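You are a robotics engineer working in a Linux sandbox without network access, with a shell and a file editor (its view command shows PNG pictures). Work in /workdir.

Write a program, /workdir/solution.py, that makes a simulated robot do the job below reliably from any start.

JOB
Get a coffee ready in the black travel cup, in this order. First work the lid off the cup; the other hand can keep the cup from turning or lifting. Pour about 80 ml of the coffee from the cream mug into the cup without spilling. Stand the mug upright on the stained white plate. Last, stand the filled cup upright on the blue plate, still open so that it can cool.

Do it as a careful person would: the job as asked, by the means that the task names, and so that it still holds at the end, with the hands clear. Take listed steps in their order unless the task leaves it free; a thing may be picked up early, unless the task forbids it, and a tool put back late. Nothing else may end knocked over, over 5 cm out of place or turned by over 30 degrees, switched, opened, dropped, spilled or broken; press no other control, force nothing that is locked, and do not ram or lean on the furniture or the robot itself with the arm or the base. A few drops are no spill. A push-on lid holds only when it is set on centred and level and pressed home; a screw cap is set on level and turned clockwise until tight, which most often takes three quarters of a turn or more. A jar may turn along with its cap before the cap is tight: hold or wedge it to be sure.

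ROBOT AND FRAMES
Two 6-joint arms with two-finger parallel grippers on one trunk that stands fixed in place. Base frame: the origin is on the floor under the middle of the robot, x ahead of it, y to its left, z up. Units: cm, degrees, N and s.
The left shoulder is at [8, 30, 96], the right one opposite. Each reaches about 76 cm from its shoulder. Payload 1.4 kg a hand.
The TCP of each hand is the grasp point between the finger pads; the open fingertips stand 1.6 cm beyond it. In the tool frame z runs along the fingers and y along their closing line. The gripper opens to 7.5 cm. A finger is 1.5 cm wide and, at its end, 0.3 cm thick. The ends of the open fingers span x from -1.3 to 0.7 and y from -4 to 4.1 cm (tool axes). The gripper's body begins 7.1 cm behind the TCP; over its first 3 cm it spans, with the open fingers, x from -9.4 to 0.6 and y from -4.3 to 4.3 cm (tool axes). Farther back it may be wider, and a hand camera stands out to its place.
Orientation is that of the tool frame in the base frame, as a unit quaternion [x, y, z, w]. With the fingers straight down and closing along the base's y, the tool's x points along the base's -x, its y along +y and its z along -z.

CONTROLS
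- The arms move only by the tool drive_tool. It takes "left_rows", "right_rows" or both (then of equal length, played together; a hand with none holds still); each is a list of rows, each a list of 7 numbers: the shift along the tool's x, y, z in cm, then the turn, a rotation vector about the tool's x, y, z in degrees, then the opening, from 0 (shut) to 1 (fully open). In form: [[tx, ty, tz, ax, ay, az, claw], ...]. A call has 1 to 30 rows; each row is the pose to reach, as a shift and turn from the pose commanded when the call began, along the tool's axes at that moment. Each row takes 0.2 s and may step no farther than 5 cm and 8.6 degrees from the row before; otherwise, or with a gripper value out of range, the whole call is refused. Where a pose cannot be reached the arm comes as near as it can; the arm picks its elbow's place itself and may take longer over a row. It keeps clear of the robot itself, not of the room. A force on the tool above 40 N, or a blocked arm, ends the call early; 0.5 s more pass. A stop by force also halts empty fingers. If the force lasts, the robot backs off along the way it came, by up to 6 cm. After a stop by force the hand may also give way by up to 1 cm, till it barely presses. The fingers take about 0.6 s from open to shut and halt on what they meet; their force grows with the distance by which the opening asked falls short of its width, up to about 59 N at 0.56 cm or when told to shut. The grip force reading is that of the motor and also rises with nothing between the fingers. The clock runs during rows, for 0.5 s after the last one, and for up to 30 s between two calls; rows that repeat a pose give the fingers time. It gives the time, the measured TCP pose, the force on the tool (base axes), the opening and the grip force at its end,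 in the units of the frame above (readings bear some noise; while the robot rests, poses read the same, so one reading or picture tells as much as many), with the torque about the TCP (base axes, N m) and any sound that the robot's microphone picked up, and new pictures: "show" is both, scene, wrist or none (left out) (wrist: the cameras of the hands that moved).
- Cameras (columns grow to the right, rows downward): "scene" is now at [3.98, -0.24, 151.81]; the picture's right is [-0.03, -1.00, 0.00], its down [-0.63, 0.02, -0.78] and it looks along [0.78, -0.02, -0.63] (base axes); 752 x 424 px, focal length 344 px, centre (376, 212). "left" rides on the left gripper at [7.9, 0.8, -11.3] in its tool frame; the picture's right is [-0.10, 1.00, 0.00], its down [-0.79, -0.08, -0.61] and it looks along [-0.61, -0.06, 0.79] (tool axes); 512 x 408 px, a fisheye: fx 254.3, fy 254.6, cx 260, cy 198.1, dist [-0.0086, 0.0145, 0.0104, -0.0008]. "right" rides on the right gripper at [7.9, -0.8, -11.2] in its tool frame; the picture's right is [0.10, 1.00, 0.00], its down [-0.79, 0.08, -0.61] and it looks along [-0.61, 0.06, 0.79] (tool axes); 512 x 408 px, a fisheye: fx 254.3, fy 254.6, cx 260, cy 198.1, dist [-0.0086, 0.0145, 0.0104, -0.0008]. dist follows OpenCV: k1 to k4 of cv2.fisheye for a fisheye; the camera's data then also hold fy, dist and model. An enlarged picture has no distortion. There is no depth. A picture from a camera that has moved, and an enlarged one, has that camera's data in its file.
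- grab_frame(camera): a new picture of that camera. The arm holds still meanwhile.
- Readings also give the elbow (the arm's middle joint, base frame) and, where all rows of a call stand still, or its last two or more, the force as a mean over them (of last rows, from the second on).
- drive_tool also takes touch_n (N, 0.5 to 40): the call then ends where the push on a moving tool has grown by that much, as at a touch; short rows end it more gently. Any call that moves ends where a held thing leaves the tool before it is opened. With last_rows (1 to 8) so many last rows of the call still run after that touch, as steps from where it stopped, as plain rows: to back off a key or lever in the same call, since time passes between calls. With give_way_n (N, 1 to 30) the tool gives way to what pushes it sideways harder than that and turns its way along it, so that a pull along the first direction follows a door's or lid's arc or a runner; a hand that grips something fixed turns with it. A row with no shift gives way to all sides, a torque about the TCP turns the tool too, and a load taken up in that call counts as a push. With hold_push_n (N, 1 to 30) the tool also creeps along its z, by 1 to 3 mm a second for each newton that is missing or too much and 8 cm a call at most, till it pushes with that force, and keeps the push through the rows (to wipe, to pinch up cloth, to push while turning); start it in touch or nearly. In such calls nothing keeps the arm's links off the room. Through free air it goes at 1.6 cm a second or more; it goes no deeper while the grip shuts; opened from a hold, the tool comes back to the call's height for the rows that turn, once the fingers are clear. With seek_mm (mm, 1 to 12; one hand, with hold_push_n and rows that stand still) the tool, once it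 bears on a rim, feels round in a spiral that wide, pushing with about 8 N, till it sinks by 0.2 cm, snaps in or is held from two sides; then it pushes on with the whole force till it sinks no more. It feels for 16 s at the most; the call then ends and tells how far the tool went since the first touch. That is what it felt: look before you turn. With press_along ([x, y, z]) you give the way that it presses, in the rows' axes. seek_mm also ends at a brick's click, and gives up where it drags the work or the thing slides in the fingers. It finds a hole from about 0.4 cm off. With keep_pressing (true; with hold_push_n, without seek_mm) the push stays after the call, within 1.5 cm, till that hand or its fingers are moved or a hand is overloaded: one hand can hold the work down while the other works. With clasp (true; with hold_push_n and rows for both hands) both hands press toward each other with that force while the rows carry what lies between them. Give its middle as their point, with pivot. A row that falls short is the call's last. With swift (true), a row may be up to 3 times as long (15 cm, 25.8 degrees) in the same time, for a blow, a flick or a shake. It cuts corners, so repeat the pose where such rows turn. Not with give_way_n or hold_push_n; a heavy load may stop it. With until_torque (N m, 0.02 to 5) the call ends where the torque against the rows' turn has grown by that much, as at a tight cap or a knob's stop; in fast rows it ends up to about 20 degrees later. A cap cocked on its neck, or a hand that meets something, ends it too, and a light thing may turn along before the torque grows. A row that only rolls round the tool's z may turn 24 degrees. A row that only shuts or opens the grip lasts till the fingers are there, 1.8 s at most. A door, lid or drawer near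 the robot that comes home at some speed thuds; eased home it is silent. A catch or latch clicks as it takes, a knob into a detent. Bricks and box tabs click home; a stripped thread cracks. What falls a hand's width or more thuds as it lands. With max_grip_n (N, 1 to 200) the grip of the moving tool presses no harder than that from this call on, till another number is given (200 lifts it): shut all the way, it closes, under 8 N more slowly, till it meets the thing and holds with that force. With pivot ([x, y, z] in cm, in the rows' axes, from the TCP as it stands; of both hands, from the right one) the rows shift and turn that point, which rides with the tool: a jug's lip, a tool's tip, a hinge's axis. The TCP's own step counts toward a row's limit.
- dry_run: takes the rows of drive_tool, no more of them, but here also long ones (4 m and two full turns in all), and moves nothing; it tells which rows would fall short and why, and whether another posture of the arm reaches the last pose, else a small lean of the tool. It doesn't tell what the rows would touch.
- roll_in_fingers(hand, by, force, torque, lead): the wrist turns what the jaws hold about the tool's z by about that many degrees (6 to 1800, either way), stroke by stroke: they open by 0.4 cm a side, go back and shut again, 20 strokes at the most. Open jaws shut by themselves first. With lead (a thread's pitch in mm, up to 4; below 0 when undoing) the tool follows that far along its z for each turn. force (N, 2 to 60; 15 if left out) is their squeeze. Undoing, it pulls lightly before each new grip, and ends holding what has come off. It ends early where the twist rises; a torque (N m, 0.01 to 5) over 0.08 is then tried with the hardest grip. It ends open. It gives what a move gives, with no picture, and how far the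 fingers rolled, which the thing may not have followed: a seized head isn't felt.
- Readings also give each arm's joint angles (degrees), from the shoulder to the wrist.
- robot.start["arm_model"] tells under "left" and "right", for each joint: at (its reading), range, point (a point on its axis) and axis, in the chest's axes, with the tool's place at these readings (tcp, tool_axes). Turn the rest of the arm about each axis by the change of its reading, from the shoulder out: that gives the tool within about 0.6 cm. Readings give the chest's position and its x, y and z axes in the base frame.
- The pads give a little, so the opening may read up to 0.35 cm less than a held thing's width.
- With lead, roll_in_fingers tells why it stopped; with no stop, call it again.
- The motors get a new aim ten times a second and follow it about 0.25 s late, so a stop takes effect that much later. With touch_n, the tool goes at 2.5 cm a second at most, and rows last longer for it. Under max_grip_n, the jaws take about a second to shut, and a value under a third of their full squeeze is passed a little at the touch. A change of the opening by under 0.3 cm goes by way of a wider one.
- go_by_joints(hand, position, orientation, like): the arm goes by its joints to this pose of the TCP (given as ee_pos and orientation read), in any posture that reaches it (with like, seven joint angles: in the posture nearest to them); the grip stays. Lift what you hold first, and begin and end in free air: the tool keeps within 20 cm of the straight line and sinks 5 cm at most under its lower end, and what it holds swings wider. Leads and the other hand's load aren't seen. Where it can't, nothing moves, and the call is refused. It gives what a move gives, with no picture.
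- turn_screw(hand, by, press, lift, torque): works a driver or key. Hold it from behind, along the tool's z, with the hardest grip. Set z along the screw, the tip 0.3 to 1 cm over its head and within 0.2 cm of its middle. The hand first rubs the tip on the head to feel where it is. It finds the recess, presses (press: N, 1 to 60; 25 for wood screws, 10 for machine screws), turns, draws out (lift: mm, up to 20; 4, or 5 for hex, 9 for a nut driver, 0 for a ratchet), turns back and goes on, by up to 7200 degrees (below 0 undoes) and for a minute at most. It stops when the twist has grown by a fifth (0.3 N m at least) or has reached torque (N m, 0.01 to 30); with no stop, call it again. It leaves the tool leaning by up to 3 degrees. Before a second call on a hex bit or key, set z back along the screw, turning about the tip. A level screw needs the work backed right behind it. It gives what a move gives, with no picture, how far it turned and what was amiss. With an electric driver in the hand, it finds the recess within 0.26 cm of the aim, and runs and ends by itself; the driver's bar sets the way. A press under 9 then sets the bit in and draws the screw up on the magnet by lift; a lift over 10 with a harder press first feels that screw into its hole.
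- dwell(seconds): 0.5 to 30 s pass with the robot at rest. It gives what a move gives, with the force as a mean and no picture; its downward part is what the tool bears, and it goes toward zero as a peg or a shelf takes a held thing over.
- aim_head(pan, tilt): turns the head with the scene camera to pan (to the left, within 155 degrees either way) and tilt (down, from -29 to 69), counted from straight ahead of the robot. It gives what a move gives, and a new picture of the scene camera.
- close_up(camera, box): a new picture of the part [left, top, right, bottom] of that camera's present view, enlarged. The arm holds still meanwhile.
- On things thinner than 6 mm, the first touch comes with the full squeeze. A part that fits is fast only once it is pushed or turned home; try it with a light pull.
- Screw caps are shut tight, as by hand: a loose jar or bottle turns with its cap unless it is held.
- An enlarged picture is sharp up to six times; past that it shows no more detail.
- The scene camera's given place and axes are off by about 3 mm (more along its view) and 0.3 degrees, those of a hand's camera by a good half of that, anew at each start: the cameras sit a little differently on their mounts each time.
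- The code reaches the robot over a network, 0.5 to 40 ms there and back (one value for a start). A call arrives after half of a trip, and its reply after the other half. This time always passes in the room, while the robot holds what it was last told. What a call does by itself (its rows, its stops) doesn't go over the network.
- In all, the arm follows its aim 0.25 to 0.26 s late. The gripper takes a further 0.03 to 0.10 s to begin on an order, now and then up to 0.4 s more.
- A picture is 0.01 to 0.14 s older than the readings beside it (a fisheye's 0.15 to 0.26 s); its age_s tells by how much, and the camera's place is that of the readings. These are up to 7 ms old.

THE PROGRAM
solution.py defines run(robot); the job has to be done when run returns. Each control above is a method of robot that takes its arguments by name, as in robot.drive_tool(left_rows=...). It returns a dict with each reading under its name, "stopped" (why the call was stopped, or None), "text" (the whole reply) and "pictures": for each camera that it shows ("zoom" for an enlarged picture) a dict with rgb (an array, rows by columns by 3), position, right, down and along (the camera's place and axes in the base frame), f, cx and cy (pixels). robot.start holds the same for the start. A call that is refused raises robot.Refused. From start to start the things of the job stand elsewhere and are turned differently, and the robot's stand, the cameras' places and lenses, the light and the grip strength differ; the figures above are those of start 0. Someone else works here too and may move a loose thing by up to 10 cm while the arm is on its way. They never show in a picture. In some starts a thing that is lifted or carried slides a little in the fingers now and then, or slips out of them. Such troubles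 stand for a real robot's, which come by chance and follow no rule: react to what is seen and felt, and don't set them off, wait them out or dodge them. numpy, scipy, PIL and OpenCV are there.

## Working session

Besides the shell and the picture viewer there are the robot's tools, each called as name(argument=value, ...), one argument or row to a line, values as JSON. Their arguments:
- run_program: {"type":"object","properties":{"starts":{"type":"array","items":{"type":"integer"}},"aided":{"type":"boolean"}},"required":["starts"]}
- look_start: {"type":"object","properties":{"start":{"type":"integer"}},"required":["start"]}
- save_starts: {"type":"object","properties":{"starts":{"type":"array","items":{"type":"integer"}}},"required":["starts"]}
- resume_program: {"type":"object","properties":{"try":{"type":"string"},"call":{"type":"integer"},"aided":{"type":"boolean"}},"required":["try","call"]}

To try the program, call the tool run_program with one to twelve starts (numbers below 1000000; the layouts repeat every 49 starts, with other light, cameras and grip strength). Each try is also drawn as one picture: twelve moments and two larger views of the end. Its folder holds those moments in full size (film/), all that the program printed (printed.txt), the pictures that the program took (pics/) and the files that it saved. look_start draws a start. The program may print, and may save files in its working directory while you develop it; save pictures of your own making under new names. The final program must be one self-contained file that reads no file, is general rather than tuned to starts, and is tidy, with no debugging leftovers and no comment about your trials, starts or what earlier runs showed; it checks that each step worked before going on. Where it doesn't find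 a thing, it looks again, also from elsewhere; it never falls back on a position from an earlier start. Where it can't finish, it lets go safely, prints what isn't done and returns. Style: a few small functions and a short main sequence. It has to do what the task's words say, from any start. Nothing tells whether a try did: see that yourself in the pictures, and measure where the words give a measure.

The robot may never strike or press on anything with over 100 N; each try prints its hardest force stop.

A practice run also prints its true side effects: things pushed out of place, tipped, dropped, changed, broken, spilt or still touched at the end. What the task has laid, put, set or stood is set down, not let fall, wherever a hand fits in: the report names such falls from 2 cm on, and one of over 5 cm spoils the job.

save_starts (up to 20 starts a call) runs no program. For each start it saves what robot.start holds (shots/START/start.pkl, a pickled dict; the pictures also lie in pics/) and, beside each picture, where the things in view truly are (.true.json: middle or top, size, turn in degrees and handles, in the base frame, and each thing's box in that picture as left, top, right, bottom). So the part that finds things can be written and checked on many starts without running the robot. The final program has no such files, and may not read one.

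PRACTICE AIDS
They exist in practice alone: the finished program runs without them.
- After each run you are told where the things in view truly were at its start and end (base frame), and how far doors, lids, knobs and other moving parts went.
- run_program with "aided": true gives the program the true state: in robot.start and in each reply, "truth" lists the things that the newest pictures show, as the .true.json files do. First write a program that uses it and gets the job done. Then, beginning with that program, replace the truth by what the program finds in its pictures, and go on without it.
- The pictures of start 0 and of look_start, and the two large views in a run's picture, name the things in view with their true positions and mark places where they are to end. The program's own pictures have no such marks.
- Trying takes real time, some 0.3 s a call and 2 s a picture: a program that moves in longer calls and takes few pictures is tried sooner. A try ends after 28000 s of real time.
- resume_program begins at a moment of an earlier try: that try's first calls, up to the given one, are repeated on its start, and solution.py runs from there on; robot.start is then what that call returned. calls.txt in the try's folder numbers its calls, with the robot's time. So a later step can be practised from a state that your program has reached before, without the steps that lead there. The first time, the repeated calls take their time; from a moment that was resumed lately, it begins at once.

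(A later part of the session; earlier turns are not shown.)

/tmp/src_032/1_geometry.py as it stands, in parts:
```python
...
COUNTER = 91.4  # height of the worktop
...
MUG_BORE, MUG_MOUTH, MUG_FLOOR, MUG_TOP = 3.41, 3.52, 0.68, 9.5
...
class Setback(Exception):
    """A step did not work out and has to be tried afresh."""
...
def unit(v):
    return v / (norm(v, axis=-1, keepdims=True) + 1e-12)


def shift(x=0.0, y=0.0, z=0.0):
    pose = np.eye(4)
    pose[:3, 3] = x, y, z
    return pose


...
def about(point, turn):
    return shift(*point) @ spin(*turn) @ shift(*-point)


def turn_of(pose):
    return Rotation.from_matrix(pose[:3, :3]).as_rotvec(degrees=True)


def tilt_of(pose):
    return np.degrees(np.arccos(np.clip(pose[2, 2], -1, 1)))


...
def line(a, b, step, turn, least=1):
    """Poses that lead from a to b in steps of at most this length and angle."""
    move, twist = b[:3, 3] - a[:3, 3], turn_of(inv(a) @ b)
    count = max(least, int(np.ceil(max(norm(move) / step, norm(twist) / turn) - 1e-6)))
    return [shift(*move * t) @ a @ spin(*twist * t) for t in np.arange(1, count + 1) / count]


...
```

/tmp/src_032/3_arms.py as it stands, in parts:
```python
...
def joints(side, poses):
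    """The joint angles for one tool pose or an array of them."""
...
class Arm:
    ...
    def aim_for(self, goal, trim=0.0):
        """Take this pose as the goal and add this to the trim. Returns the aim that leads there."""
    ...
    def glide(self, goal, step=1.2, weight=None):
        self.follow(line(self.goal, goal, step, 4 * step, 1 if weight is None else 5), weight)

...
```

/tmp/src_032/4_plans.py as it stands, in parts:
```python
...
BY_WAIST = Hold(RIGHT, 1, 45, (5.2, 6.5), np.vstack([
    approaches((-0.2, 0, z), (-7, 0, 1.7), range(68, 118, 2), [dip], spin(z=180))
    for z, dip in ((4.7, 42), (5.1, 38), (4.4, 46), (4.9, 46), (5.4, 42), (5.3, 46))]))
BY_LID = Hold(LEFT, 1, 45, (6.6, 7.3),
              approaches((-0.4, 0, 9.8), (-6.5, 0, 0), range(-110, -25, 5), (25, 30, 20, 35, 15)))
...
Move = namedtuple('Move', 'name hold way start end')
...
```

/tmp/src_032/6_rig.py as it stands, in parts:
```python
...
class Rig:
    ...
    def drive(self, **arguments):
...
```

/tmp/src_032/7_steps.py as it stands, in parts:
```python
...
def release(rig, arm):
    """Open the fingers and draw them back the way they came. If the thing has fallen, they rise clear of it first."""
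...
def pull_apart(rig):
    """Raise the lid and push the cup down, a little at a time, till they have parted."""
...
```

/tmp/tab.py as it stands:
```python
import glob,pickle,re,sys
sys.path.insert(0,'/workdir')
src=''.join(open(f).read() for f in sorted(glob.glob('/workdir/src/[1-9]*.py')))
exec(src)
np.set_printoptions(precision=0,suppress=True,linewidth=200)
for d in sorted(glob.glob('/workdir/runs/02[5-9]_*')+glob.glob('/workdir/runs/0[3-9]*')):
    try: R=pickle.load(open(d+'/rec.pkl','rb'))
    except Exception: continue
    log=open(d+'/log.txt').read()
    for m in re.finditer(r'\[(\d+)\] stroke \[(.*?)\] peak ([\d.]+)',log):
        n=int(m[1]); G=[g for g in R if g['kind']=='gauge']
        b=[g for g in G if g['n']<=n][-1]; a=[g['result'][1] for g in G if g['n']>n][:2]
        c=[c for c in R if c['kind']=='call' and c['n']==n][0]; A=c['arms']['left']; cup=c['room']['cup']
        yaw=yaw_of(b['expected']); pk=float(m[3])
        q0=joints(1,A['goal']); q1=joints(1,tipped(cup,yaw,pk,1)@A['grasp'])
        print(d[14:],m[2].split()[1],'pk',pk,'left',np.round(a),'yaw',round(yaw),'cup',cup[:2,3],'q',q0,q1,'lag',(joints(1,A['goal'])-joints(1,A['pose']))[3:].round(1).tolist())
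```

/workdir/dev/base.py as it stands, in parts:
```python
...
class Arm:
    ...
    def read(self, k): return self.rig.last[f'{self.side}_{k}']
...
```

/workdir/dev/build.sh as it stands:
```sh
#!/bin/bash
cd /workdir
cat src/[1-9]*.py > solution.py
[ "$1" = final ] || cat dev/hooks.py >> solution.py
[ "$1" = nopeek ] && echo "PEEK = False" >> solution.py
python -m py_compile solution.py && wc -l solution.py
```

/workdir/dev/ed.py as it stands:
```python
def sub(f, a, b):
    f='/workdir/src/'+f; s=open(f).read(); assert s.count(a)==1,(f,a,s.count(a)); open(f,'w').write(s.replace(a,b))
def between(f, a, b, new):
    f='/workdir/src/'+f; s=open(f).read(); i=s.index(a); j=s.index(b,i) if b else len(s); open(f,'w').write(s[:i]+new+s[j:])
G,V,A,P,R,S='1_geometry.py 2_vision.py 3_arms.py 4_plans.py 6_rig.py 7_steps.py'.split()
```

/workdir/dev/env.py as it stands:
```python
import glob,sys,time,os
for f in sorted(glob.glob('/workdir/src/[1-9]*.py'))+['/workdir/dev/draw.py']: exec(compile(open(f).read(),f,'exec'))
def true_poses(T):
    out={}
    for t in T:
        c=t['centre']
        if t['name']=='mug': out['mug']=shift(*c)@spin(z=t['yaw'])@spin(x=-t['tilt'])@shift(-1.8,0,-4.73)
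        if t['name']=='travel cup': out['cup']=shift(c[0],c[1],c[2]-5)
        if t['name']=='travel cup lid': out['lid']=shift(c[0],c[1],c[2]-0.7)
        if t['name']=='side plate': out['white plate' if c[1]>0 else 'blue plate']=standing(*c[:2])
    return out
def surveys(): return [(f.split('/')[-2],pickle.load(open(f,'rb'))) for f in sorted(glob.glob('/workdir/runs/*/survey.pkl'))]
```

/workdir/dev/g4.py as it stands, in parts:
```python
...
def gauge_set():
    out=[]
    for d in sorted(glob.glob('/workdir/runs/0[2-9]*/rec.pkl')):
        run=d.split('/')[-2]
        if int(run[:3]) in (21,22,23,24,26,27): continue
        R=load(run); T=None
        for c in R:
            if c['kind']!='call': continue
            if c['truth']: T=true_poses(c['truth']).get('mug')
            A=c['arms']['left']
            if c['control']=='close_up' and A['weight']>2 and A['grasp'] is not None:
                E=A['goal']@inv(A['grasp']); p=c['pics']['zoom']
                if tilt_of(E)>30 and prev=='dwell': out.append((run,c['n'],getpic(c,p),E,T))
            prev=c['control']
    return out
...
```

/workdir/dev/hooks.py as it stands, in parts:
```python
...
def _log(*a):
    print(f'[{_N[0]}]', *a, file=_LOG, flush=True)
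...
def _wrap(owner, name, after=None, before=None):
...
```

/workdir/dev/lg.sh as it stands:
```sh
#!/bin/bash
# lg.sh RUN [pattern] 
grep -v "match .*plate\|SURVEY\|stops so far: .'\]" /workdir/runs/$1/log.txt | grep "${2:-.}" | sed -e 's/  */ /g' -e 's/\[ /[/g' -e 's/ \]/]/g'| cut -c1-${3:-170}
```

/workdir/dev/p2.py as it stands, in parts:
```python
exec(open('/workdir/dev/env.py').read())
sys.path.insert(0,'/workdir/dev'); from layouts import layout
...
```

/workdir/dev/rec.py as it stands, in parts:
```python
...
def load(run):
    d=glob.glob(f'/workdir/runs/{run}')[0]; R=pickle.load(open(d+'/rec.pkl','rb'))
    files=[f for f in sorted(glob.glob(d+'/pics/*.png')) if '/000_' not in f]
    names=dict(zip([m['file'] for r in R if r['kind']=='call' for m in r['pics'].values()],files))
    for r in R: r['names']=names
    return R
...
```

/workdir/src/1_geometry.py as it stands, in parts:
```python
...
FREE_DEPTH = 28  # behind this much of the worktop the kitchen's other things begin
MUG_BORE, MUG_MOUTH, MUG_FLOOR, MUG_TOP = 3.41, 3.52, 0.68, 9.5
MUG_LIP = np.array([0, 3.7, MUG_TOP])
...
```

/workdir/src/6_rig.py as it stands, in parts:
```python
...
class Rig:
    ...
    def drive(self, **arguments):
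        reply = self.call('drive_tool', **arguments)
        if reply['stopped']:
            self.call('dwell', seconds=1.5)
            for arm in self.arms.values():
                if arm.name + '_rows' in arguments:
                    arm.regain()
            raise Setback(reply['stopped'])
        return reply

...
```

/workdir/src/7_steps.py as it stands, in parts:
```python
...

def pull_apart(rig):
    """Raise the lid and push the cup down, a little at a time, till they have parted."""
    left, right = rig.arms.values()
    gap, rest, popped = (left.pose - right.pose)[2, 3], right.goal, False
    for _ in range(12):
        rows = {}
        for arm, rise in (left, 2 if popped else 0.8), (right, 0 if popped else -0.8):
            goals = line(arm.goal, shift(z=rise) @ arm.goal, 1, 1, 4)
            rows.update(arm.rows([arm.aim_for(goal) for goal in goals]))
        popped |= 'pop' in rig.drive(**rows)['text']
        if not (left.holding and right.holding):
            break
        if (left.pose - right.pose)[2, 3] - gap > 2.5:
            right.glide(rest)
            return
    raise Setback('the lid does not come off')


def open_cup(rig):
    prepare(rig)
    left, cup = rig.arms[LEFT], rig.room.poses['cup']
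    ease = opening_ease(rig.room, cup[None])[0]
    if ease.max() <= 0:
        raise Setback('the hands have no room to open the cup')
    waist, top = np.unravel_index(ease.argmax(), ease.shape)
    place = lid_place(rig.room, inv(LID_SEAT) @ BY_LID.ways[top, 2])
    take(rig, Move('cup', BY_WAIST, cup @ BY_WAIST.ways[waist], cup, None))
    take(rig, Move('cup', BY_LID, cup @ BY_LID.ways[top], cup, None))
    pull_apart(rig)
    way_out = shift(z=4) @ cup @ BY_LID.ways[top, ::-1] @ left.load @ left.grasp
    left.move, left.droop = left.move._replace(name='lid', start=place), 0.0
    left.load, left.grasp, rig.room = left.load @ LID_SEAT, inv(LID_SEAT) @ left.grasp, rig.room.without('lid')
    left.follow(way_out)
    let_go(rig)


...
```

```bash
cd /workdir; dev/lg.sh 032_start51 . 160 | head -70
```

```text
[8] match cup (60.6,-2.2,0.0;0) [0.92, 0.48] err [0.4 0.1 0.] 0 tilt 0
[9] match mug (37.9,20.2,0.0;34) [0.97] err [0.8 0. 0.] -2 tilt 0
[9] TAKE mug BY_RIM 1 h-66/d50 (37.9,20.2,0.0;34) > (37.8,20.0,0.0;125) q [-11. -9. 113. 51. -32. 47.]
[13] confirm ('cup', 'mug') [0.96, 0.92] [0.0, 0.17]
[16] sight left mug 0.78 d [-0.31 -0.18 0.22] turn [0.2 -1.6 -0.] cam [-0.13] true [37.1 20.1 91.4] yaw 36.0 tilt 0 foot 0.0
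[20] sight left mug 0.82 d [-0.06 -0.09 0.04] turn [0.2 -0. 0.] cam [-0.15] true [37.1 20.1 91.4] yaw 36.0 tilt 0 foot 0.0
[22] taken w 0.73 off [0.09 0.13 0.29] trim [-0.2 0.1 0.4 -0.7 0.4 -0.3] q3 114.0
[23] confirm () [] []
[24] confirm () [] []
[24] carried left mug w 0.73 goal (37.8,20.0,2.3;125) read (37.6,20.0,2.2;125) 
[26] release left mug w 0.73 goal (37.8,20.0,-0.8;125) read (37.7,19.9,-0.2;124) 
[37] match cup (60.6,-2.2,0.0;0) [0.94, 0.48] err [0.4 0.1 0.] 0 tilt 0
[38] match mug (38.8,20.0,0.0;121) [0.93] err [0.8 -0.1 0.] 2 tilt 0
[38] TAKE cup BY_TOP -1 h20/d35 (60.6,-2.2,0.0;0) > (37.4,-1.5,0.0;0) q [29. 39. 64. 22. -7. 5.]
[42] confirm ('cup', 'mug') [0.88, 0.95] [0.04, 0.0]
[45] sight right cup 0.93 d [0.1 -0.07 -0.67] turn [0.5 3. 0.] cam [-0.05] true [60.2 -2.3 91.4] yaw 0 tilt 0 foot 0.0
[52] sight right cup 0.88 d [-0.05 -0.13 0.16] turn [-0.1 0.1 0.] cam [-0.02] true [60.2 -2.3 91.4] yaw 0 tilt 0 foot 0.0
[54] taken w 6.99 off [-0.09 -0.03 -0.11] trim [0.1 -0.2 1. -0.4 -0.1 -0.1] q3 59.0
[55] confirm () [] []
[56] confirm () [] []
[56] carried right cup w 6.99 goal (37.4,-1.5,2.3;-0) read (37.7,-1.4,2.8;-0) 
[58] release right cup w 6.99 goal (37.4,-1.5,-0.8;-0) read (38.0,-1.1,0.1;-0) 
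[69] match cup (38.1,-1.3,0.0;0) [0.86, 0.36] err [0.6 0.2 0.] 0 tilt 0
[70] match mug (38.8,20.0,0.0;121) [0.95] err [0.8 -0.1 0.] 2 tilt 0
[70] TAKE cup BY_WAIST -1 h106/d46 (38.1,-1.3,0.0;0) > None q [22. 27. 92. 56. 44. 98.]
[74] confirm ('cup', 'mug') [0.85, 0.95] [0.0, 0.0]
[77] sight right cup 0.67 d [-0.19 -0.26 0.08] turn [-0.9 1.8 0.] cam [0.03] true [37.5 -1.5 91.4] yaw 0 tilt 0 foot 0.0
[81] sight right cup 0.75 d [-0.21 0.21 -0.08] turn [1.8 1.4 -0.1] cam [0.07] true [37.5 -1.5 91.4] yaw 0 tilt 0 foot 0.0
[83] taken w 5.81 off [0.02 -0.04 0.01] trim [0. 0.2 -0.6 0.7 0.3 0.] q3 92.0
[83] TAKE cup BY_LID 1 h-65/d25 (38.1,-1.3,0.0;0) > None q [-36. -1. 120. -1. -26. 13.]
[86] confirm ('cup', 'mug') [0.75, 0.69] [0.1, 0.58]
[89] sight left cup 0.71 d [-0.51 -0.77 0.62] turn [2.2 -1.1 -0.] cam [-0.14] true [37.3 -1.5 91.4] yaw 0 tilt 0 foot 0.0
[93] sight left cup 0.7 d [-0.03 -0.07 0.1] turn [0.1 0.1 0.] cam [-0.16] true [37.3 -1.5 91.4] yaw 0 tilt 0 foot 0.0
[95] taken w 7.02 off [0.1 0.07 0.02] trim [-0.5 -0.4 -0.1 0.1 0.3 -0.] q3 117.0
[99] parted left cup w 7.02 goal (38.1,-1.3,2.4;-0) read (37.9,-1.1,2.1;1) 
[99] parted right cup w 5.42 goal (38.1,-1.3,0.0;-0) read (37.8,-1.4,-0.8;1) 
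[100] release right cup w 5.34 goal (38.1,-1.3,0.0;-0) read (36.8,0.5,1.2;3) 
[108] carried left lid w 7.02 goal (53.4,30.0,4.2;18) read (53.7,29.5,8.6;17) 
[110] release left lid w 7.02 goal (53.4,30.0,1.1;18) read (54.7,28.3,8.4;16) 
[121] match cup NO (38.1,-1.3,0.0;0) [0.0, 0.0] 
[122] match cup (53.9,28.2,0.0;0) [0.94, 0.56] err [0.5 -0.2 0.] 0 tilt 0
[123] match mug (38.8,20.0,0.0;121) [0.93] err [0.8 -0.1 0.] 1 tilt 0
[123] TAKE mug BY_HANDLE 1 h-59/d38 (38.8,20.0,0.0;121) > (39.8,23.0,0.0;140) q [13. -11. 128. 41. -49. 62.]
[127] confirm ('cup', 'mug') [0.93, 0.94] [0.0, 0.0]
[130] sight left mug 0.98 d [-0.94 -0.09 -0.35] turn [2.2 -1.3 0.] cam [-0.15] true [38. 20. 91.4] yaw 120.0 tilt 0 foot 0.0
[133] sight left mug 0.98 d [0.36 -0.49 0.28] turn [0. 1.1 0.] cam [-0.14] true [38. 20. 91.4] yaw 120.0 tilt 0 foot 0.0
[135] taken w 1.37 off [0.19 0.04 0.17] trim [0. 0. 0. 0. 0. 0.] q3 130.0
[138] hang [-0.2 -0.1 -0.3] 2.5 0.99 read (38.8,20.0,2.1;121) true [37.8 19.8 93.6] yaw 121.0 tilt 2 foot 1.9
[139] confirm ('cup',) [0.93] [0.0]
[141] confirm ('cup',) [0.92] [0.13]
[141] carried left mug w 1.37 goal (39.8,23.0,2.3;140) read (39.7,22.9,2.0;140) 
[143] hang [-0.2 0. -0.3] 1.1 0.91 read (39.7,22.9,2.0;140) true [38.9 22.5 93.3] yaw 140.0 tilt 2 foot 1.5
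[145] release left mug w 1.42 goal (39.8,23.0,-0.8;140) read (40.3,22.9,0.1;140) 
[156] match cup (54.1,28.3,0.0;0) [0.84, 0.46] err [0.7 -0.1 0.] 0 tilt 0
[157] match mug (40.3,22.5,0.0;140) [0.92] err [0.8 -0. 0.] 0 tilt 0
[161] match cup (54.2,28.3,0.0;0) [0.85, 0.46] err [0.8 -0.1 0.] 0 tilt 0
[162] match mug (40.3,22.5,0.0;140) [0.89] err [0.8 -0. 0.] 0 tilt 0
[166] match cup (54.2,28.3,0.0;0) [0.84, 0.46] err [0.8 -0.1 0.] 0 tilt 0
[167] match mug (40.3,22.5,0.0;140) [0.88] err [0.8 -0. 0.] 0 tilt 0
[167] FAKE mug (40.3,22.5,0.0;140) > (37.4,18.2,0.0;140) late False
[167] TAKE mug BY_HANDLE 1 h-40/d38 (37.4,18.2,0.0;140) > (39.8,23.0,0.0;140) q [-1. -33. 146. 22. -30. 26.]
[171] SETBACK in confirm the mug is no longer where it was shares [0.85, 0.09]
[178] match cup (54.2,28.3,0.0;0) [0.84, 0.46] err [0.8 -0.1 0.] 0 tilt 0
[179] match mug NO (37.4,18.2,0.0;140) [0.21] 
[180] match mug (40.3,22.5,0.0;141) [0.92] err [0.8 -0. 0.] 1 tilt 0
[180] FAKE mug (40.3,22.5,0.0;141) > (36.7,23.4,0.0;141) late False
[180] TAKE mug BY_HANDLE 1 h-39/d38 (36.7,23.4,0.0;141) > (37.8,26.0,0.0;140) q [15. -32. 144. 31. -40. 41.]
[184] SETBACK in confirm the mug is no longer where it was shares [0.83, 0.21]
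[191] match cup (54.2,28.3,0.0;0) [0.84, 0.45] err [0.8 -0.1 0.] 0 tilt 0
[192] match mug NO (36.7,23.4,0.0;141) [0.22] 
```

```bash
cd /workdir && dev/lg.sh 032_start61 . 160 | tail -24; grep -c FAKE runs/032*/log.txt | tr '\n' ' '; grep -h "LATE\|FAKE.*plate" runs/032*/log.txt
```

```text
[223] TAKE cup BY_TOP -1 h0/d40 (49.4,2.5,0.0;0) > (61.3,-19.6,0.7;0) q [45. 33. 69. 38. -33. 32.]
[226] confirm ('cup', 'mug') [0.96, 0.75] [0.78, 0.0]
[229] sight right cup 0.98 d [0.37 0.86 1.34] turn [-0.6 0.4 0.] cam [-0.13] true [50.3 2.1 91.4] yaw 0 tilt 0 foot 0.0
[232] sight right cup 0.99 d [0.21 -0.42 -0.1] turn [0. 0.4 -0.] cam [-0.13] true [50.3 2.1 91.4] yaw 0 tilt 0 foot 0.0
[234] taken w 6.34 off [-0.08 0. -0.04] trim [0. 0. 0. 0. 0. 0.] q3 60.0
[236] confirm ('blue plate',) [0.99] [1.0]
[237] note ['stopped in row 9 (right hand): the held thing left the tool; the commanded pose is now the measured one']
[238] release right cup w 0.02 goal (58.7,-12.7,6.1;-0) read (58.7,-12.7,6.1;-0) 
[249] match cup (53.9,-5.6,0.0;0) [0.92, 0.8] err [-0.9 0.5 0.] 0 tilt 0
[250] match mug (58.8,40.2,0.7;134) [0.67] err [0.3 0.7 0.] -3 tilt 0
[251] match lid (54.9,57.9,0.0;0) [0.95] err [-0.1 0.4 0.] 0 tilt 0
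[251] TAKE cup BY_TOP -1 h0/d40 (53.9,-5.6,0.0;0) > (61.3,-19.6,0.7;0) q [33. 28. 78. 30. -25. 23.]
[255] confirm ('cup', 'mug') [0.61, 0.74] [0.27, 0.0]
[258] sight right cup 1.0 d [0.66 0.5 1.33] turn [-1.4 -0. 0.] cam [-0.13] true [54.8 -6.1 91.4] yaw 0 tilt 0 foot 0.0
[263] sight right cup 0.99 d [-0.03 -0.12 -0.05] turn [-0. -0.5 0.] cam [-0.11] true [54.8 -6.1 91.4] yaw 0 tilt 0 foot 0.0
[267] taken w 6.31 off [-0.13 0.05 0.04] trim [0.5 -0.6 0.5 -0.1 -0.2 0.4] q3 72.0
[268] confirm ('blue plate',) [0.99] [0.86]
[270] confirm ('blue plate',) [0.98] [0.18]
[270] carried right cup w 6.31 goal (61.3,-19.6,5.0;-0) read (61.7,-20.0,5.0;-0) 
[272] release right cup w 6.31 goal (61.3,-19.6,-0.1;-0) read (62.1,-20.0,0.6;-0) 
[283] match cup (61.5,-19.0,0.7;0) [0.92, 0.7] err [-1. 0.7 0.1] 0 tilt 0
[284] match mug (58.3,39.8,0.7;133) [0.65] err [-0.2 0.3 0.] -4 tilt 0
[285] match lid (54.9,57.9,0.0;0) [0.95] err [-0.1 0.4 0.] 0 tilt 0
[285] END real 687 sim 499.9
runs/032_start50/log.txt:2 runs/032_start51/log.txt:3 runs/032_start52/log.txt:3 runs/032_start53/log.txt:3 runs/032_start55/log.txt:3 runs/032_start58/log.txt:3 runs/032_start60/log.txt:1 runs/032_start61/log.txt:3 runs/032_start62/log.txt:3 runs/032_start64/log.txt:3 runs/032_start66/log.txt:3 runs/032_start67/log.txt:3 [84] LATE
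[52] LATE
[38] LATE
```

```bash
cd /workdir && cat > /tmp/pl.py <<'E'
exec(open('/workdir/dev/env.py').read())
import re,pickle
np.set_printoptions(precision=1,suppress=True,linewidth=200)
for d in sorted(glob.glob('/workdir/runs/02[5-9]_*')+glob.glob('/workdir/runs/0[3-9]*')):
    if len(sys.argv)>1 and sys.argv[1] not in d: continue
    try: R=pickle.load(open(d+'/rec.pkl','rb'))
    except Exception: continue
    log=open(d+'/log.txt').read(); C={c['n']:c for c in R if c['kind']=='call'}
    for m in re.finditer(r'BY_WAIST -1 (\S+)[^@]*?BY_LID 1 (\S+)[^@]*?\[(\d+)\] taken([^@]*?)\[(\d+)\] (parted|SETBACK)',log):
        a,b=int(m[3]),int(m[5]); pop=re.search(r'\[(\d+)\] note.*pop',m[4]); cs=[C[n] for n in range(a,b+1) if C[n]['control']=='drive_tool']
        z=lambda s: np.array([c['arms'][s]['pose'][2,3] for c in cs[1:]])-cs[0]['arms'][s]['pose'][2,3]
        print(d[14:].replace('start',''),m[1],m[2],'pop',pop and int(pop[1])-a,'L',z('left'),'R',z('right'),'w',cs[0]['now']['right_gripper_width'],cs[-1]['now']['right_gripper_width'],'F',cs[0]['now']['right_grasp_force'],cs[-1]['now']['right_grasp_force'])
E
python /tmp/pl.py; python - <<'E'
import pickle,numpy as np
R=pickle.load(open('/workdir/runs/032_start61/rec.pkl','rb')); last=None
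for c in R:
    for t in (c.get('truth') or []) if c['kind']=='call' else []:
        if t['name']=='side plate' and t['centre'][1]<0:
            v=(t['centre'],t['yaw'])
            if v!=last: print(c['n'],v)
            last=v
E
grep "TAKE\|FAKE" runs/032_start61/log.txt | cut -c1-110
```

```text
025_0 h84/d38 h-70/d20 pop 1 L [0.3 2.5 2.6] R [-0. -0.  0.] w 5.89 5.89 F 40.1 40.5
025_10 h92/d46 h-85/d25 pop 1 L [0.6 2.6 2.7] R [-0.  -0.   0.1] w 5.75 5.75 F 41.2 41.0
025_14 h82/d42 h-70/d20 pop 8 L [0.  0.1 0.3 0.4 0.4 0.3 0.5 2.7 4.8] R [-0.  -0.1 -0.1 -0.2 -0.2 -0.3 -0.3 -0.3  0.5] w 5.79 5.79 F 40.6 40.2
025_16 h98/d46 h-60/d35 pop 2 L [0.1 1.5 3.4 3.4] R [ 0.1 -0.1 -0.1  0.1] w 5.7 5.69 F 40.4 40.0
028_1 h88/d46 h-70/d25 pop 2 L [0.2 0.9 3.2 3.2] R [-0.  -0.1 -0.1  0.2] w 5.66 5.66 F 44.1 43.3
028_11 h100/d46 h-55/d30 pop 4 L [0.2 0.2 0.3 2.7 2.8] R [-0.   0.  -0.  -0.3  0.2] w 5.73 5.75 F 40.2 40.0
028_12 h96/d42 h-70/d25 pop 1 L [0.8 2.3 4.6 4.7] R [-0.1 -0.1 -0.1  0.1] w 5.83 5.83 F 41.6 41.3
028_14 h82/d42 h-70/d20 pop 9 L [0.  0.2 0.2 0.3 0.4 0.4 0.5 0.8 6.7 6.6] R [-0.  -0.1 -0.1 -0.2 -0.2 -0.3 -0.2 -0.1 -0.1  1.4] w 5.73 5.73 F 40.4 40.3
028_15 h92/d46 h-90/d25 pop 5 L [-0.   0.   0.1  0.2  3.2  3.7] R [-0.1 -0.2 -0.2 -0.3 -0.3  0.3] w 5.78 5.75 F 44.0 42.6
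028_2 h96/d46 h-90/d25 pop 5 L [0.  0.1 0.2 0.3 1.3 6.  6. ] R [-0.  -0.  -0.1 -0.1 -0.1 -0.1  0.1] w 5.84 5.79 F 43.0 43.2
028_3 h96/d46 h-70/d25 pop 5 L [0.2 0.2 0.2 0.3 3.2 3.3] R [ 0.  -0.  -0.1 -0.1 -0.3  0.2] w 5.84 5.82 F 40.6 39.8
028_4 h100/d46 h-60/d25 pop 5 L [0.1 0.2 0.3 0.4 2.2 5.6 5.7] R [-0.  -0.  -0.1 -0.1 -0.2 -0.2  0.2] w 5.7 5.68 F 43.7 42.7
028_6 h106/d46 h-60/d25 pop 2 L [0.1 1.5 3.5 3.6] R [-0.  -0.2 -0.2  0.1] w 5.73 5.73 F 44.6 43.3
028_9 h100/d46 h-60/d25 pop 1 L [0.7 2.5 2.5] R [-0.  -0.   0.1] w 5.64 5.64 F 39.2 40.0
029_114 h98/d46 h-60/d30 pop 6 L [0.1 0.2 0.2 0.3 0.2 2.6 2.7] R [-0.   0.  -0.  -0.1 -0.1 -0.3  0.2] w 5.75 5.73 F 41.2 40.0
029_13 h108/d46 h-55/d25 pop 2 L [0.1 1.4 3.3 3.3] R [-0.  -0.1 -0.1  0.1] w 5.82 5.8 F 49.8 50.0
029_17 h98/d46 h-80/d25 pop 4 L [0.2 0.2 0.3 2.1 4.6 4.7] R [ 0.1 -0.  -0.1 -0.1 -0.1  0.2] w 5.93 5.92 F 41.2 41.3
029_18 h92/d38 h-60/d25 pop 1 L [0.4 2.8 2.9] R [-0.1 -0.1  0.1] w 5.89 5.89 F 39.4 39.4
029_19 h104/d46 h-65/d30 pop 1 L [0.7 2.5 2.5] R [-0.  -0.   0.1] w 5.81 5.81 F 41.2 40.7
029_49 h82/d46 h-70/d20 pop 2 L [0.1 1.  3.6 3.6] R [-0. -0. -0.  0.] w 5.73 5.73 F 41.2 40.3
029_54 h100/d46 h-90/d25 pop 5 L [0.1 0.2 0.2 0.3 0.9 4.7 4.7] R [-0.   0.  -0.  -0.1 -0.1 -0.1  0.1] w 5.77 5.77 F 42.6 42.3
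029_56 h82/d46 h-75/d20 pop 2 L [0.  0.9 3.4 3.3] R [-0.1 -0.1 -0.1  0.1] w 5.58 5.58 F 41.3 41.0
029_57 h100/d46 h-55/d30 pop 2 L [0.1 1.3 3.4 3.4] R [-0.1 -0.1 -0.1  0. ] w 5.68 5.68 F 40.3 40.8
029_59 h90/d46 h-80/d25 pop 5 L [0.1 0.2 0.3 0.3 1.6 4.6 4.6] R [-0.  -0.  -0.1 -0.1 -0.2 -0.2  0. ] w 5.79 5.71 F 41.2 40.3
029_63 h82/d46 h-70/d20 pop 9 L [0.  0.2 0.2 0.2 0.5 0.3 0.4 0.4 6.7 6.7] R [-0.  -0.1 -0.2 -0.3 -0.4 -0.4 -0.4 -0.4 -0.5  0.6] w 5.67 5.67 F 40.5 40.1
029_9 h100/d46 h-60/d25 pop 1 L [0.7 2.4 4.3 4.3] R [-0.  -0.  -0.   0.1] w 5.69 5.69 F 39.8 39.9
032_50 h92/d46 h-65/d20 pop 6 L [0.1 0.2 0.3 0.3 0.3 3.8 3.9] R [-0.1 -0.1 -0.2 -0.2 -0.4 -0.5  0.3] w 5.74 5.73 F 43.8 43.3
032_51 h106/d46 h-65/d25 pop None L [0.1 0.2 1.2 2.2] R [ 0.   0.  -1.9 -0.8] w 5.81 5.42 F 39.4 42.4
032_52 h94/d42 h-60/d25 pop 5 L [0.1 0.2 0.3 0.3 2.2 5.3 5.4] R [ 0.  -0.  -0.  -0.1 -0.3 -0.3  0.2] w 5.79 5.8 F 41.3 40.3
032_53 h102/d46 h-55/d35 pop 1 L [0.8 2.8 2.8] R [-0.1 -0.1  0.2] w 5.83 5.83 F 43.0 43.0
032_55 h108/d46 h-65/d25 pop 1 L [0.6 2.9 2.9] R [-0.1 -0.1  0. ] w 5.87 5.87 F 40.3 41.3
032_58 h102/d46 h-60/d25 pop 1 L [0.6 2.4 4.6 4.6] R [-0.  -0.  -0.   0.1] w 5.54 5.54 F 39.3 39.8
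032_60 h106/d46 h-50/d30 pop 1 L [0.8 2.9 2.9] R [-0.  -0.   0.1] w 5.71 5.71 F 40.5 40.8
032_61 h98/d46 h-65/d25 pop 13 L [ 2.6  6.  -7.5 -8.2 -8.  -8.  -7.6 -5.7 -3.7 -3.7] R [ 0.   0.   0.   0.   0.   0.  -0.1 -0.1 -0.1  0.1] w 5.77 5.74 F 41.5 41.3
032_62 h104/d46 h-75/d25 pop 5 L [0.1 0.2 0.3 0.4 3.6 3.6] R [ 0.   0.   0.  -0.  -0.2  0.2] w 5.83 5.82 F 49.4 49.4
032_64 h88/d46 h-85/d25 pop 6 L [0.1 0.1 0.2 0.4 0.4 3.7 3.7] R [ 0.  -0.  -0.1 -0.1 -0.2 -0.3  0.3] w 5.84 5.81 F 42.9 41.8
032_66 h108/d46 h-55/d25 pop 1 L [0.8 2.8 2.8] R [-0.1 -0.1  0. ] w 5.69 5.66 F 40.9 40.7
032_67 h92/d46 h-80/d25 pop 1 L [0.8 2.6 2.7] R [-0.  -0.   0.2] w 5.83 5.83 F 40.5 40.4
1 ([62.3, -19.9, 92.4], -84.0)
60 ([62.2, -19.8, 92.4], -85.0)
62 ([62.1, -19.8, 92.4], -86.0)
65 ([61.6, -19.9, 92.4], -92.0)
77 ([61.7, -20.1, 92.4], -92.0)
[11] TAKE mug BY_RIM 1 h-35/d25 (66.2,12.7,0.0;65) > (51.2,20.0,0.0;140) q [-15.  36.  73.   7. -19.   9.]
[40] FAKE cup (50.3,2.6,0.0;0) > (52.4,5.2,0.0;0) late cup
[40] TAKE cup BY_TOP -1 h20/d40 (52.4,5.2,0.0;0) > (50.9,1.5,0.0;0) q [ 41.  36.  65.  31. -16.  14.]
[52] FAKE cup (50.3,2.6,0.0;0) > (50.0,5.7,0.0;0) late cup
[52] TAKE cup BY_WAIST -1 h98/d46 (50.0,5.7,0.0;0) > None q [ 24.  54.  49.  62.  42. 112.]
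[70] TAKE cup BY_LID 1 h-65/d25 (50.0,5.7,0.0;0) > None q [-17.  16.  99.  10. -42.  25.]
[89] FAKE cup (50.2,2.7,0.0;0) > (54.3,7.1,0.0;0) late False
[89] TAKE cup BY_TOP -1 h30/d35 (54.3,7.1,0.0;0) > (50.9,0.0,0.0;0) q [39. 38. 66. 22. -8.  5.]
[101] TAKE cup BY_WAIST -1 h96/d46 (50.2,2.6,0.0;0) > None q [ 21.  49.  56.  60.  42. 111.]
[115] TAKE cup BY_LID 1 h-65/d25 (50.2,2.6,0.0;0) > None q [-21.  18.  96.   8. -39.  22.]
[156] TAKE mug BY_HANDLE 1 h-42/d38 (51.8,20.4,0.0;138) > None q [  4.   4. 119.  16. -34.  32.]
[223] TAKE cup BY_TOP -1 h0/d40 (49.4,2.5,0.0;0) > (61.3,-19.6,0.7;0) q [ 45.  33.  69.  38. -33.  32.]
[251] TAKE cup BY_TOP -1 h0/d40 (53.9,-5.6,0.0;0) > (61.3,-19.6,0.7;0) q [ 33.  28.  78.  30. -25.  23.]
```

```bash
cd /workdir && python - <<'E'
import glob,re,numpy as np,pickle
from collections import defaultdict
exec(open('dev/env.py').read())
o=defaultdict(list)
for d in sorted(glob.glob('runs/02[5-9]*')+glob.glob('runs/03[2-9]*')):
    try: R=pickle.load(open(d+'/rec.pkl','rb'))
    except Exception: continue
    for c in R:
        if c['kind']!='call' or not c['pics']: continue
        for t in c['truth'] or []:
            for s,name,k in (('right','travel cup','cup'),('left','mug','mug')):
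                A=c['arms'][s]
                if t['name']==name and k not in c['room'] and A['weight']>0.5 and A['grasp'] is not None:
                    g=A['goal']@inv(A['grasp'])
                    if tilt_of(g)<10: o[k,g[2,3]-COUNTER>4].append(round(t['foot_top_z'][0]-g[2,3],1))
for k,v in o.items(): print(k,len(v),np.percentile(v,[0,3,10,50,90,100]).round(1))
E
```

```text
('mug', np.False_) 230 [-4.2 -2.4 -1.8 -0.6  0.   1.2]
('mug', np.True_) 87 [-5.2 -3.4 -2.7 -1.  -0.3  0.3]
('cup', np.True_) 36 [-3.3 -2.4 -0.6  0.1  0.6  0.7]
('cup', np.False_) 25 [-0.7 -0.7 -0.6 -0.2  0.3  0.7]
```

```bash
cd /workdir && python - <<'E'
import glob,re,numpy as np,pickle
exec(open('dev/env.py').read())
for d in sorted(glob.glob('runs/02[5-9]*')+glob.glob('runs/03[2-9]*')):
    try: R=pickle.load(open(d+'/rec.pkl','rb'))
    except Exception: continue
    for c in R:
        if c['kind']!='call' or not c['pics']: continue
        for t in c['truth'] or []:
            for s,name,k in (('right','travel cup','cup'),('left','mug','mug')):
                A=c['arms'][s]
                if t['name']==name and k not in c['room'] and A['weight']>0.5 and A['grasp'] is not None:
                    g=A['goal']@inv(A['grasp']); e=t['foot_top_z'][0]-g[2,3]
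                    if tilt_of(g)<10 and (k=='cup' and e<-0.8 or e<-2.9): print(d[5:],c['n'],k,'goal %.1f true %.1f read %.1f'%(g[2,3]-COUNTER,t['foot_top_z'][0]-COUNTER,(A['pose']@inv(A['grasp']))[2,3]-COUNTER),'tilt',t['tilt'],'w',c['now'][s+'_gripper_width'],joints(1 if s=='left' else -1,A['goal']).round())
E
```

```text
025_start10 137 mug goal 4.0 true -0.2 read 6.7 tilt 13 w 1.43 [-33.  23.  82.  33.  22. -23.]
025_start10 140 mug goal 7.5 true 4.5 read 7.5 tilt 17 w 1.43 [-32.  27.  58.  53.  22. -23.]
025_start16 122 mug goal 6.0 true 2.5 read 4.6 tilt 9 w 1.39 [-33.  -3. 112.  12.  -9.   6.]
025_start16 216 mug goal 6.5 true 3.2 read 6.0 tilt 14 w 1.36 [ -9. -22. 124.  29.  15. -12.]
025_start16 217 mug goal 6.5 true 3.2 read 6.0 tilt 14 w 1.36 [ -9. -22. 124.  29.  15. -12.]
027_start14 3 mug goal 4.7 true -0.5 read 9.0 tilt 32 w 1.36 [-31.  57.  30.  44.   4.  -3.]
027_start14 5 mug goal 4.7 true -0.5 read 9.0 tilt 32 w 1.36 [-31.  57.  30.  44.   4.  -3.]
028_start1 254 cup goal 4.9 true 4.0 read 5.2 tilt 4 w 6.36 [ -8.   5.  93.  39. -28.  32.]
028_start3 207 cup goal 5.0 true 1.7 read 5.1 tilt 4 w 6.39 [ -5.  -4. 104.  35. -11.  11.]
029_start114 243 cup goal 5.0 true 2.6 read 5.1 tilt 1 w 6.4 [  1.  25.  69.  40. -24.  20.]
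032_start50 239 cup goal 4.9 true 3.0 read 4.6 tilt 7 w 6.28 [-14.  -3. 104.  29.  -9.  14.]
032_start55 275 mug goal 3.2 true 0.1 read 2.8 tilt 15 w 1.34 [-12. -18. 128.  17.  -9.   8.]
032_start60 179 mug goal 3.3 true 0.4 read 3.5 tilt 15 w 1.36 [-20.  -8. 122.  15.  -9.   2.]
032_start60 184 mug goal 7.0 true 4.1 read 7.0 tilt 15 w 1.36 [ 13. -19. 120.  29. -20.  12.]
032_start60 186 mug goal 7.0 true 4.0 read 7.0 tilt 15 w 1.36 [ 13. -19. 120.  29. -20.  12.]
```

```bash
cd /workdir && dev/lg.sh 032_start55 'hang\|TAKE mug\|carried left mug\|release left mug\|gauge' 150 | tail -14;  dev/lg.sh 032_start60 'hang\|TAKE mug\|carried left mug\|release left mug' 150 | tail -9; python /tmp/tab.py | grep 032 | cut -c1-70
```

```text
[227] TAKE mug BY_HANDLE 1 h-13/d38 (48.0,15.8,0.0;167) > None q [-22. -11. 134. 5. 7. -6.]
[243] hang [-0.3 0.1 0.5] 0.5 0.92 read (48.3,15.6,2.4;167) true [48.8 15.9 93.5] yaw 167.0 tilt 2 foot 1.8
[248] hang [-0.3 0. 0.5] 7.3 0.99 read (45.7,12.8,2.4;152) true [46.1 13.1 92.8] yaw 152.0 tilt 9 foot 0.5
[251] gauge ml 95.1 tilt 38 36.2 lip d [-0.46 -1.25 -0.97] turn [2.8 -9. -0.] true tilt 37
[254] gauge ml 120.5 tilt 48 46.4 lip d [0.36 -0.09 -0.56] turn [1.7 -2.6 0.] true tilt 47
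[257] gauge ml 124.5 tilt 52 51.5 lip d [-0.01 -0.08 -0.22] turn [0.5 0.7 -0.] true tilt 52
[260] gauge ml 122.0 tilt 52 52.1 lip d [-0.1 0.07 -0.15] turn [-0.1 -0.6 -0.] true tilt 52
[265] gauge ml 45.7 tilt 59 59.4 lip d [-0.13 -0.02 -0.14] turn [-0.4 -0.5 0.] true tilt 59
[268] gauge ml 44.7 tilt 59 58.6 lip d [-0.33 -0.18 -0.16] turn [0.4 0.3 0.] true tilt 58
[272] hang [-0.3 -0. 0.6] 11.7 0.99 read (45.8,12.9,3.6;152) true [46. 13.1 93.7] yaw 152.0 tilt 14 foot 0.9
[275] hang [-0.3 -0. 0.7] 10.5 0.86 read (46.0,18.3,2.8;156) true [46.3 18.3 93.] yaw 156.0 tilt 15 foot 0.1
[277] carried left mug w 1.34 goal (48.6,38.0,7.1;170) read (48.9,38.2,7.1;170) 
[279] hang [-0.4 -0. 0.6] 11.7 0.9 read (48.9,38.2,7.1;170) true [49.3 37.5 97.4] yaw 170.0 tilt 14 foot 4.6
[281] release left mug w 1.35 goal (48.6,38.0,-0.1;170) read (50.0,38.4,2.1;169) 
[38] release left mug w 0.79 goal (48.0,14.0,-0.8;170) read (48.1,14.0,0.1;170) 
[134] TAKE mug BY_HANDLE 1 h-7/d38 (47.0,13.8,0.0;173) > None q [-31. -9. 132. 7. 19. -15.]
[150] hang [-0.3 0. 0.5] 1.9 0.93 read (47.4,13.5,2.5;173) true [47.6 13.6 93.3] yaw 171.0 tilt 5 foot 1.4
[155] hang [-0.3 0.1 0.2] 6.6 0.97 read (48.5,11.3,2.4;152) true [48.6 11.2 93.1] yaw 150.0 tilt 5 foot 1.1
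[179] hang [-0.3 -0.2 0.8] 11.0 0.97 read (48.5,11.5,3.5;153) true [48.4 11.3 93.2] yaw 148.0 tilt 15 foot 0.4
[182] hang [-0.3 -0.2 0.8] 10.1 0.94 read (48.4,13.2,3.6;153) true [48.3 13. 93.4] yaw 149.0 tilt 15 foot 0.6
[184] carried left mug w 1.36 goal (46.7,32.0,7.0;170) read (47.1,31.9,7.0;170) 
[186] hang [-0.2 -0.2 0.5] 16.1 0.96 read (47.1,31.9,7.0;170) true [47.1 31.1 96.9] yaw 165.0 tilt 15 foot 4.0
[188] release left mug w 1.36 goal (46.7,32.0,-0.1;170) read (48.8,32.1,2.8;170) Traceback (most recent call last):
  File "/tmp/tab.py", line 12, in <module>
    b=[g for g in G if g['n']<=n][-1]; a=[g['result'][1] for g in G if g['n']>n][:2]
      ~~~~~~~~~~~~~~~~~~~~~~~~~~~^^^^
IndexError: list index out of range
```

```bash
cd /workdir && python - <<'E'
exec(open('dev/ed.py').read())
between(S,"def pull_apart(rig):","def open_cup",'''def pull_apart(rig):
    """Rock the lid upward and push the cup down, a little at a time, till they have parted.

    Should the cup slide up through the fingers instead, its taper shows in their opening, and it is lowered again.
    """
    left, right = rig.arms.values()
    seat, rest, width, gap = left.goal, right.goal, right.width, (left.pose - right.pose)[2, 3]
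    ahead, popped, slid = unit(seat[:3, 2] * [1, 1, 0]), False, 0.0
    try:
        for rock in (ROCK, -ROCK) * 6:
            rise = shift(z=(left.goal - seat)[2, 3] + (2 if popped else 0.8))
            goals = rise @ about(seat[:3, 3], ahead * rock * (not popped)) @ seat, shift(z=-0.8 * (not popped)) @ right.goal
            rows = {}
            for arm, goal in zip((left, right), goals):
                rows.update(arm.rows([arm.aim_for(pose) for pose in line(arm.goal, goal, 1, 2, 4)]))
            popped |= 'pop' in rig.drive(**rows)['text']
            slid = np.clip((width - right.width) / CUP_TAPER, 0, 2)
            if not left.holding or slid > 1.2 and not popped:
                break
            if (left.pose - right.pose)[2, 3] - gap - slid > 2.5:
                return
        raise Setback('the lid does not come off')
    except Setback:
        if not right.holding:
            release(rig, right)
        if left.holding:
            left.glide(seat)
        raise
    finally:
        if right.holding:
            right.glide(shift(z=-slid) @ rest)


''')
sub(G,"MUG_BORE, MUG_MOUTH, MUG_FLOOR","CUP_TAPER = 0.145  # growth of the cup's width with height\nROCK = 4\nMUG_BORE, MUG_MOUTH, MUG_FLOOR")
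E
grep -A12 "BY_LID" runs/029_start63/log.txt | grep taken | cut -c1-40
cat > /tmp/body.py <<'E'
def _body(rig):
    left, right = rig.arms.values()
    left.move = Move('cup', BY_LID, None, None, None); right.move = Move('cup', BY_WAIST, None, None, None)
    z = left.pose, right.pose
    _wrap(Rig, 'drive', lambda *a, **k: _log([(a.pose - p)[:3, 3].round(1) for a, p in zip((left, right), z)], [turn_of(a.pose @ inv(p)).round(1) for a, p in zip((left, right), z)], left.width, right.width))
    pull_apart(rig)
E
python dev/mkres.py 029_start63 $(grep -A12 "BY_LID" runs/029_start63/log.txt | grep taken | sed 's/\[\([0-9]*\)\].*/\1/') /tmp/body.py
```

```text
[67] taken w 7.1 off [-0.01  0.   -0.02]
1383 solution.py
```

resume_program(
  try="029_start63",
  call=67,
  aided=true,
)

```text
start 63: the program ran to its end; ended at 128 s after 6 calls; force stops 0; side effects: travel cup is still touched; travel cup/cap is still touched; picture: runs/033_start63/film.png
truly, at the start (base frame, cm): travel cup middle [60.1, -8.9, 96.4], turned 143.0 degrees; mug middle [73.3, 7.8, 96.1], turned 159.0 degrees; side plate middle [62.0, 30.9, 92.4], turned -65.0 degrees; side plate middle [65.2, -37.1, 92.4], turned 68.0 degrees; travel cup lid middle [60.1, -8.9, 101.0], turned 143.0 degrees; utensil drawer middle [72.6, 26.5, 75.9], slid to 0.0 (shut 0.0, open 38.0); coffee drawer middle [72.6, -38.5, 75.9], slid to 0.0 (shut 0.0, open 38.0); coffee pod middle [81.5, 35.5, 93.6], turned -90.0 degrees
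truly, at the end (base frame, cm): travel cup middle [57.0, -10.3, 96.5], turned 144.0 degrees; mug middle [73.3, 7.8, 96.1], turned 159.0 degrees; side plate middle [62.0, 30.9, 92.4], turned -65.0 degrees; side plate middle [65.2, -37.1, 92.4], turned 68.0 degrees; travel cup lid middle [56.1, -10.5, 105.0], turned 144.0 degrees; coffee drawer middle [72.6, -38.5, 75.9], slid to 0.0 (shut 0.0, open 38.0); utensil drawer middle [72.6, 26.5, 75.9], slid to 0.0 (shut 0.0, open 38.0)
truly, parts that move: utensil drawer slides from 0 (shut) to 380 (open) mm: 0 at the start, 0 to 0 on the way, 0 at the end; coffee drawer slides from 0 (shut) to 380 (open) mm: 0 at the start, 0 to 0 on the way, 0 at the end
 two-dimensional' % a.ndim)
numpy.linalg.LinAlgError: 0-dimensional array given. Array must be at least two-dimensional
```

```bash
cd /workdir && sed -e 's/array//g' -e 's/  */ /g' runs/033_start63/log.txt | cut -c1-170
```

```text
[1] [([0. , 0.2, 0.1]), ([ 0.4, 0.2, -0. ])] [([ 1. , -2.6, 0.9]), ([ 1.4, -2.2, 0.8])] 7.12 5.7
[2] [([0.4, 0.4, 0.3]), ([ 0.1, 0.4, -0.1])] [([ 0.7, 1.9, -0.3]), ([ 3.1, 0.7, -0.6])] 7.12 5.7
[3] note ['heard: pop']
[3] [([0.1, 0.3, 0.9]), ([ 0.3, 0.5, -0.2])] [([ 2. , -2.3, 0.4]), ([ 3.9, -2. , 0.7])] 7.11 5.7
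[4] [([-0.5, 0.2, 4. ]), ([ 0.3, 0.5, -0.2])] [([-0. , 0.1, -0.4]), ([ 3.9, -2. , 0.8])] 7.12 5.7
[5] [([-0.5, 0.2, 4.1]), ([-0. , 0.1, 0.1])] [([-0. , 0.1, -0.4]), ([ 0.8, -0.1, -0. ])] 7.12 5.7
[6] Traceback (most recent call last):
 m, n = a.shape[-2:]
 ^^^^
ValueError: not enough values to unpack (expected 2, got 0)

During handling of the above exception, another exception occurred:

Traceback (most recent call last):
 File "solution.py", line 1378, in run
 _run(robot)
 ~~~~^^^^^^^
 File "solution.py", line 1393, in _run
 _body(rig)
 ~~~~~^^^^^
 File "solution.py", line 1399, in _body
 pull_apart(rig)
 ~~~~~~~~~~^^^^^
 File "solution.py", line 1328, in g
 if after: after(r, *a, **k)
 ~~~~~^^^^^^^^^^^^
 File "solution.py", line 1363, in <lambda>
 _wrap(None, 'pull_apart', lambda r, rig: [_peek(a, 'parted') for a in rig.arms.values()])
 ~~~~~^^^^^^^^^^^^^
 File "solution.py", line 1354, in _peek
 if arm.move: _log(tag, arm.name, arm.move.name, 'w', arm.width, 'goal', _xy(arm.goal @ inv(arm.grasp)), 'read', _xy(arm.pose @ inv(arm.grasp)), _tr(arm.move.name) if PEE
 ~~~^^^^^^^^^^^
numpy.linalg.LinAlgError: 0-dimensional given. Array must be at least two-dimensional

[6] END real 11 sim 128.1
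```

```bash
cd /workdir; grep -oh "heard: [a-z, ]*" runs/*/log.txt | sort | uniq -c; grep -l "heard.*\(snap\|thud\)" runs/02[5-9]*/log.txt runs/03*/log.txt
```

```text
     48 heard: pop
      1 heard: snap
      1 heard: thud
```

```bash
cd /workdir && python - <<'E'
exec(open('dev/ed.py').read())
between(S,"def pull_apart(rig):","def open_cup",'''def tug(rig, *goals):
    """Move both hands at once. Returns whether the lid was heard to pop."""
    rows = {}
    for arm, goal in zip(rig.arms.values(), goals):
        rows.update(arm.rows([arm.aim_for(pose) for pose in line(arm.goal, goal, np.inf, np.inf, 4)]))
    return 'pop' in rig.drive(**rows)['text']


def pull_apart(rig):
    """Rock the lid upward and push the cup down, a little at a time, till they have parted.

    Should the cup slide up through the fingers instead, its taper shows in their opening, and it is lowered again.
    """
    left, right = rig.arms.values()
    seat, rest, width, gap = left.goal, right.goal, right.width, (left.pose - right.pose)[2, 3]
    height, popped, slid = 0.0, False, 0.0
    try:
        for rock in (4, -4) * 6:
            height += 2 if popped else 0.8
            lean = about(seat[:3, 3], unit(seat[:3, 2] * [1, 1, 0]) * (0 if popped else rock))
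            popped |= tug(rig, shift(z=height) @ lean @ seat, shift(z=0 if popped else -0.8) @ right.goal)
            slid = np.clip((width - right.width) / CUP_TAPER, 0, 2)
            if not left.holding or slid > 1.2 and not popped:
                break
            if (left.pose - right.pose)[2, 3] - gap - slid > 2.5:
                return
        raise Setback('the lid does not come off')
    except Setback:
        if not right.holding:
            release(rig, right)
        if left.holding:
            left.glide(seat)
        raise
    finally:
        if right.holding:
            right.glide(shift(z=-slid) @ rest)


''')
sub(G,"ROCK = 4\n","")
E
dev/build.sh nopeek; awk 'length>120{print FILENAME": "FNR": "length}' src/*.py; dev/lg.sh 032_start66 . 140 | grep -B6 -A12 "left the tool" | cut -c1-140
```

```text
1388 solution.py
src/3_arms.py: 10: 123
src/4_plans.py: 252: 124
[11] TAKE mug BY_RIM 1 h-81/d35 (42.8,13.0,0.0;69) > (52.2,14.0,0.0;155) q [-8. 20. 85. 52. -51. 61.]
[15] confirm ('cup', 'mug') [0.87, 0.9] [0.0, 0.0]
[18] sight left mug 0.82 d [0.26 -0.43 0.23] turn [-0.7 -2. -0.] cam [0.06] true [42.8 12.8 91.4] yaw 67.0 tilt 0 foot 0.0
[21] sight left mug 0.75 d [-0.12 -0.09 -0.03] turn [-1.4 1.7 -0.1] cam [0.03] true [42.8 12.8 91.4] yaw 67.0 tilt 0 foot 0.0
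[23] taken w 0.76 off [-0.02 -0.19 0.2] trim [0. 0. 0. 0. 0. 0.] q3 86.0
[25] confirm ('cup',) [0.88] [0.0]
[26] note ['stopped in row 16 (left hand): the held thing left the tool; the commanded pose is now the measured one']
[27] release left mug w 0.03 goal (52.2,12.5,5.9;132) read (52.2,12.5,5.9;132) 
[38] match cup (55.5,4.3,0.0;0) [0.8, 0.39] err [-0.2 0.1 0.] 0 tilt 0
[39] match mug (50.1,13.9,0.0;116) [0.91] err [0. 0.1 0.] 1 tilt 0
[39] FAKE cup (55.5,4.3,0.0;0) > (63.0,2.0,0.0;0) late cup
[39] TAKE cup BY_TOP -1 h30/d25 (63.0,2.0,0.0;0) > (41.9,1.5,0.0;0) q [29. 44. 64. 7. 1. -0.]
[42] SETBACK in confirm the cup is no longer where it was shares [0.91, 0.02]
[49] match cup NO (63.0,2.0,0.0;0) [0.1, 0.12] 
[50] match cup (55.5,4.3,0.0;0) [0.79, 0.38] err [-0.2 0.1 0.] 0 tilt 0
[51] match mug (50.1,13.9,0.0;116) [0.91] err [0. 0.1 0.] 1 tilt 0
[51] FAKE cup (55.5,4.3,0.0;0) > (60.9,1.3,0.0;0) late False
[51] TAKE cup BY_TOP -1 h30/d30 (60.9,1.3,0.0;0) > (41.9,1.5,0.0;0) q [30. 41. 65. 14. 0. -0.]
[54] SETBACK in confirm the cup is no longer where it was shares [0.91, 0.05]
```

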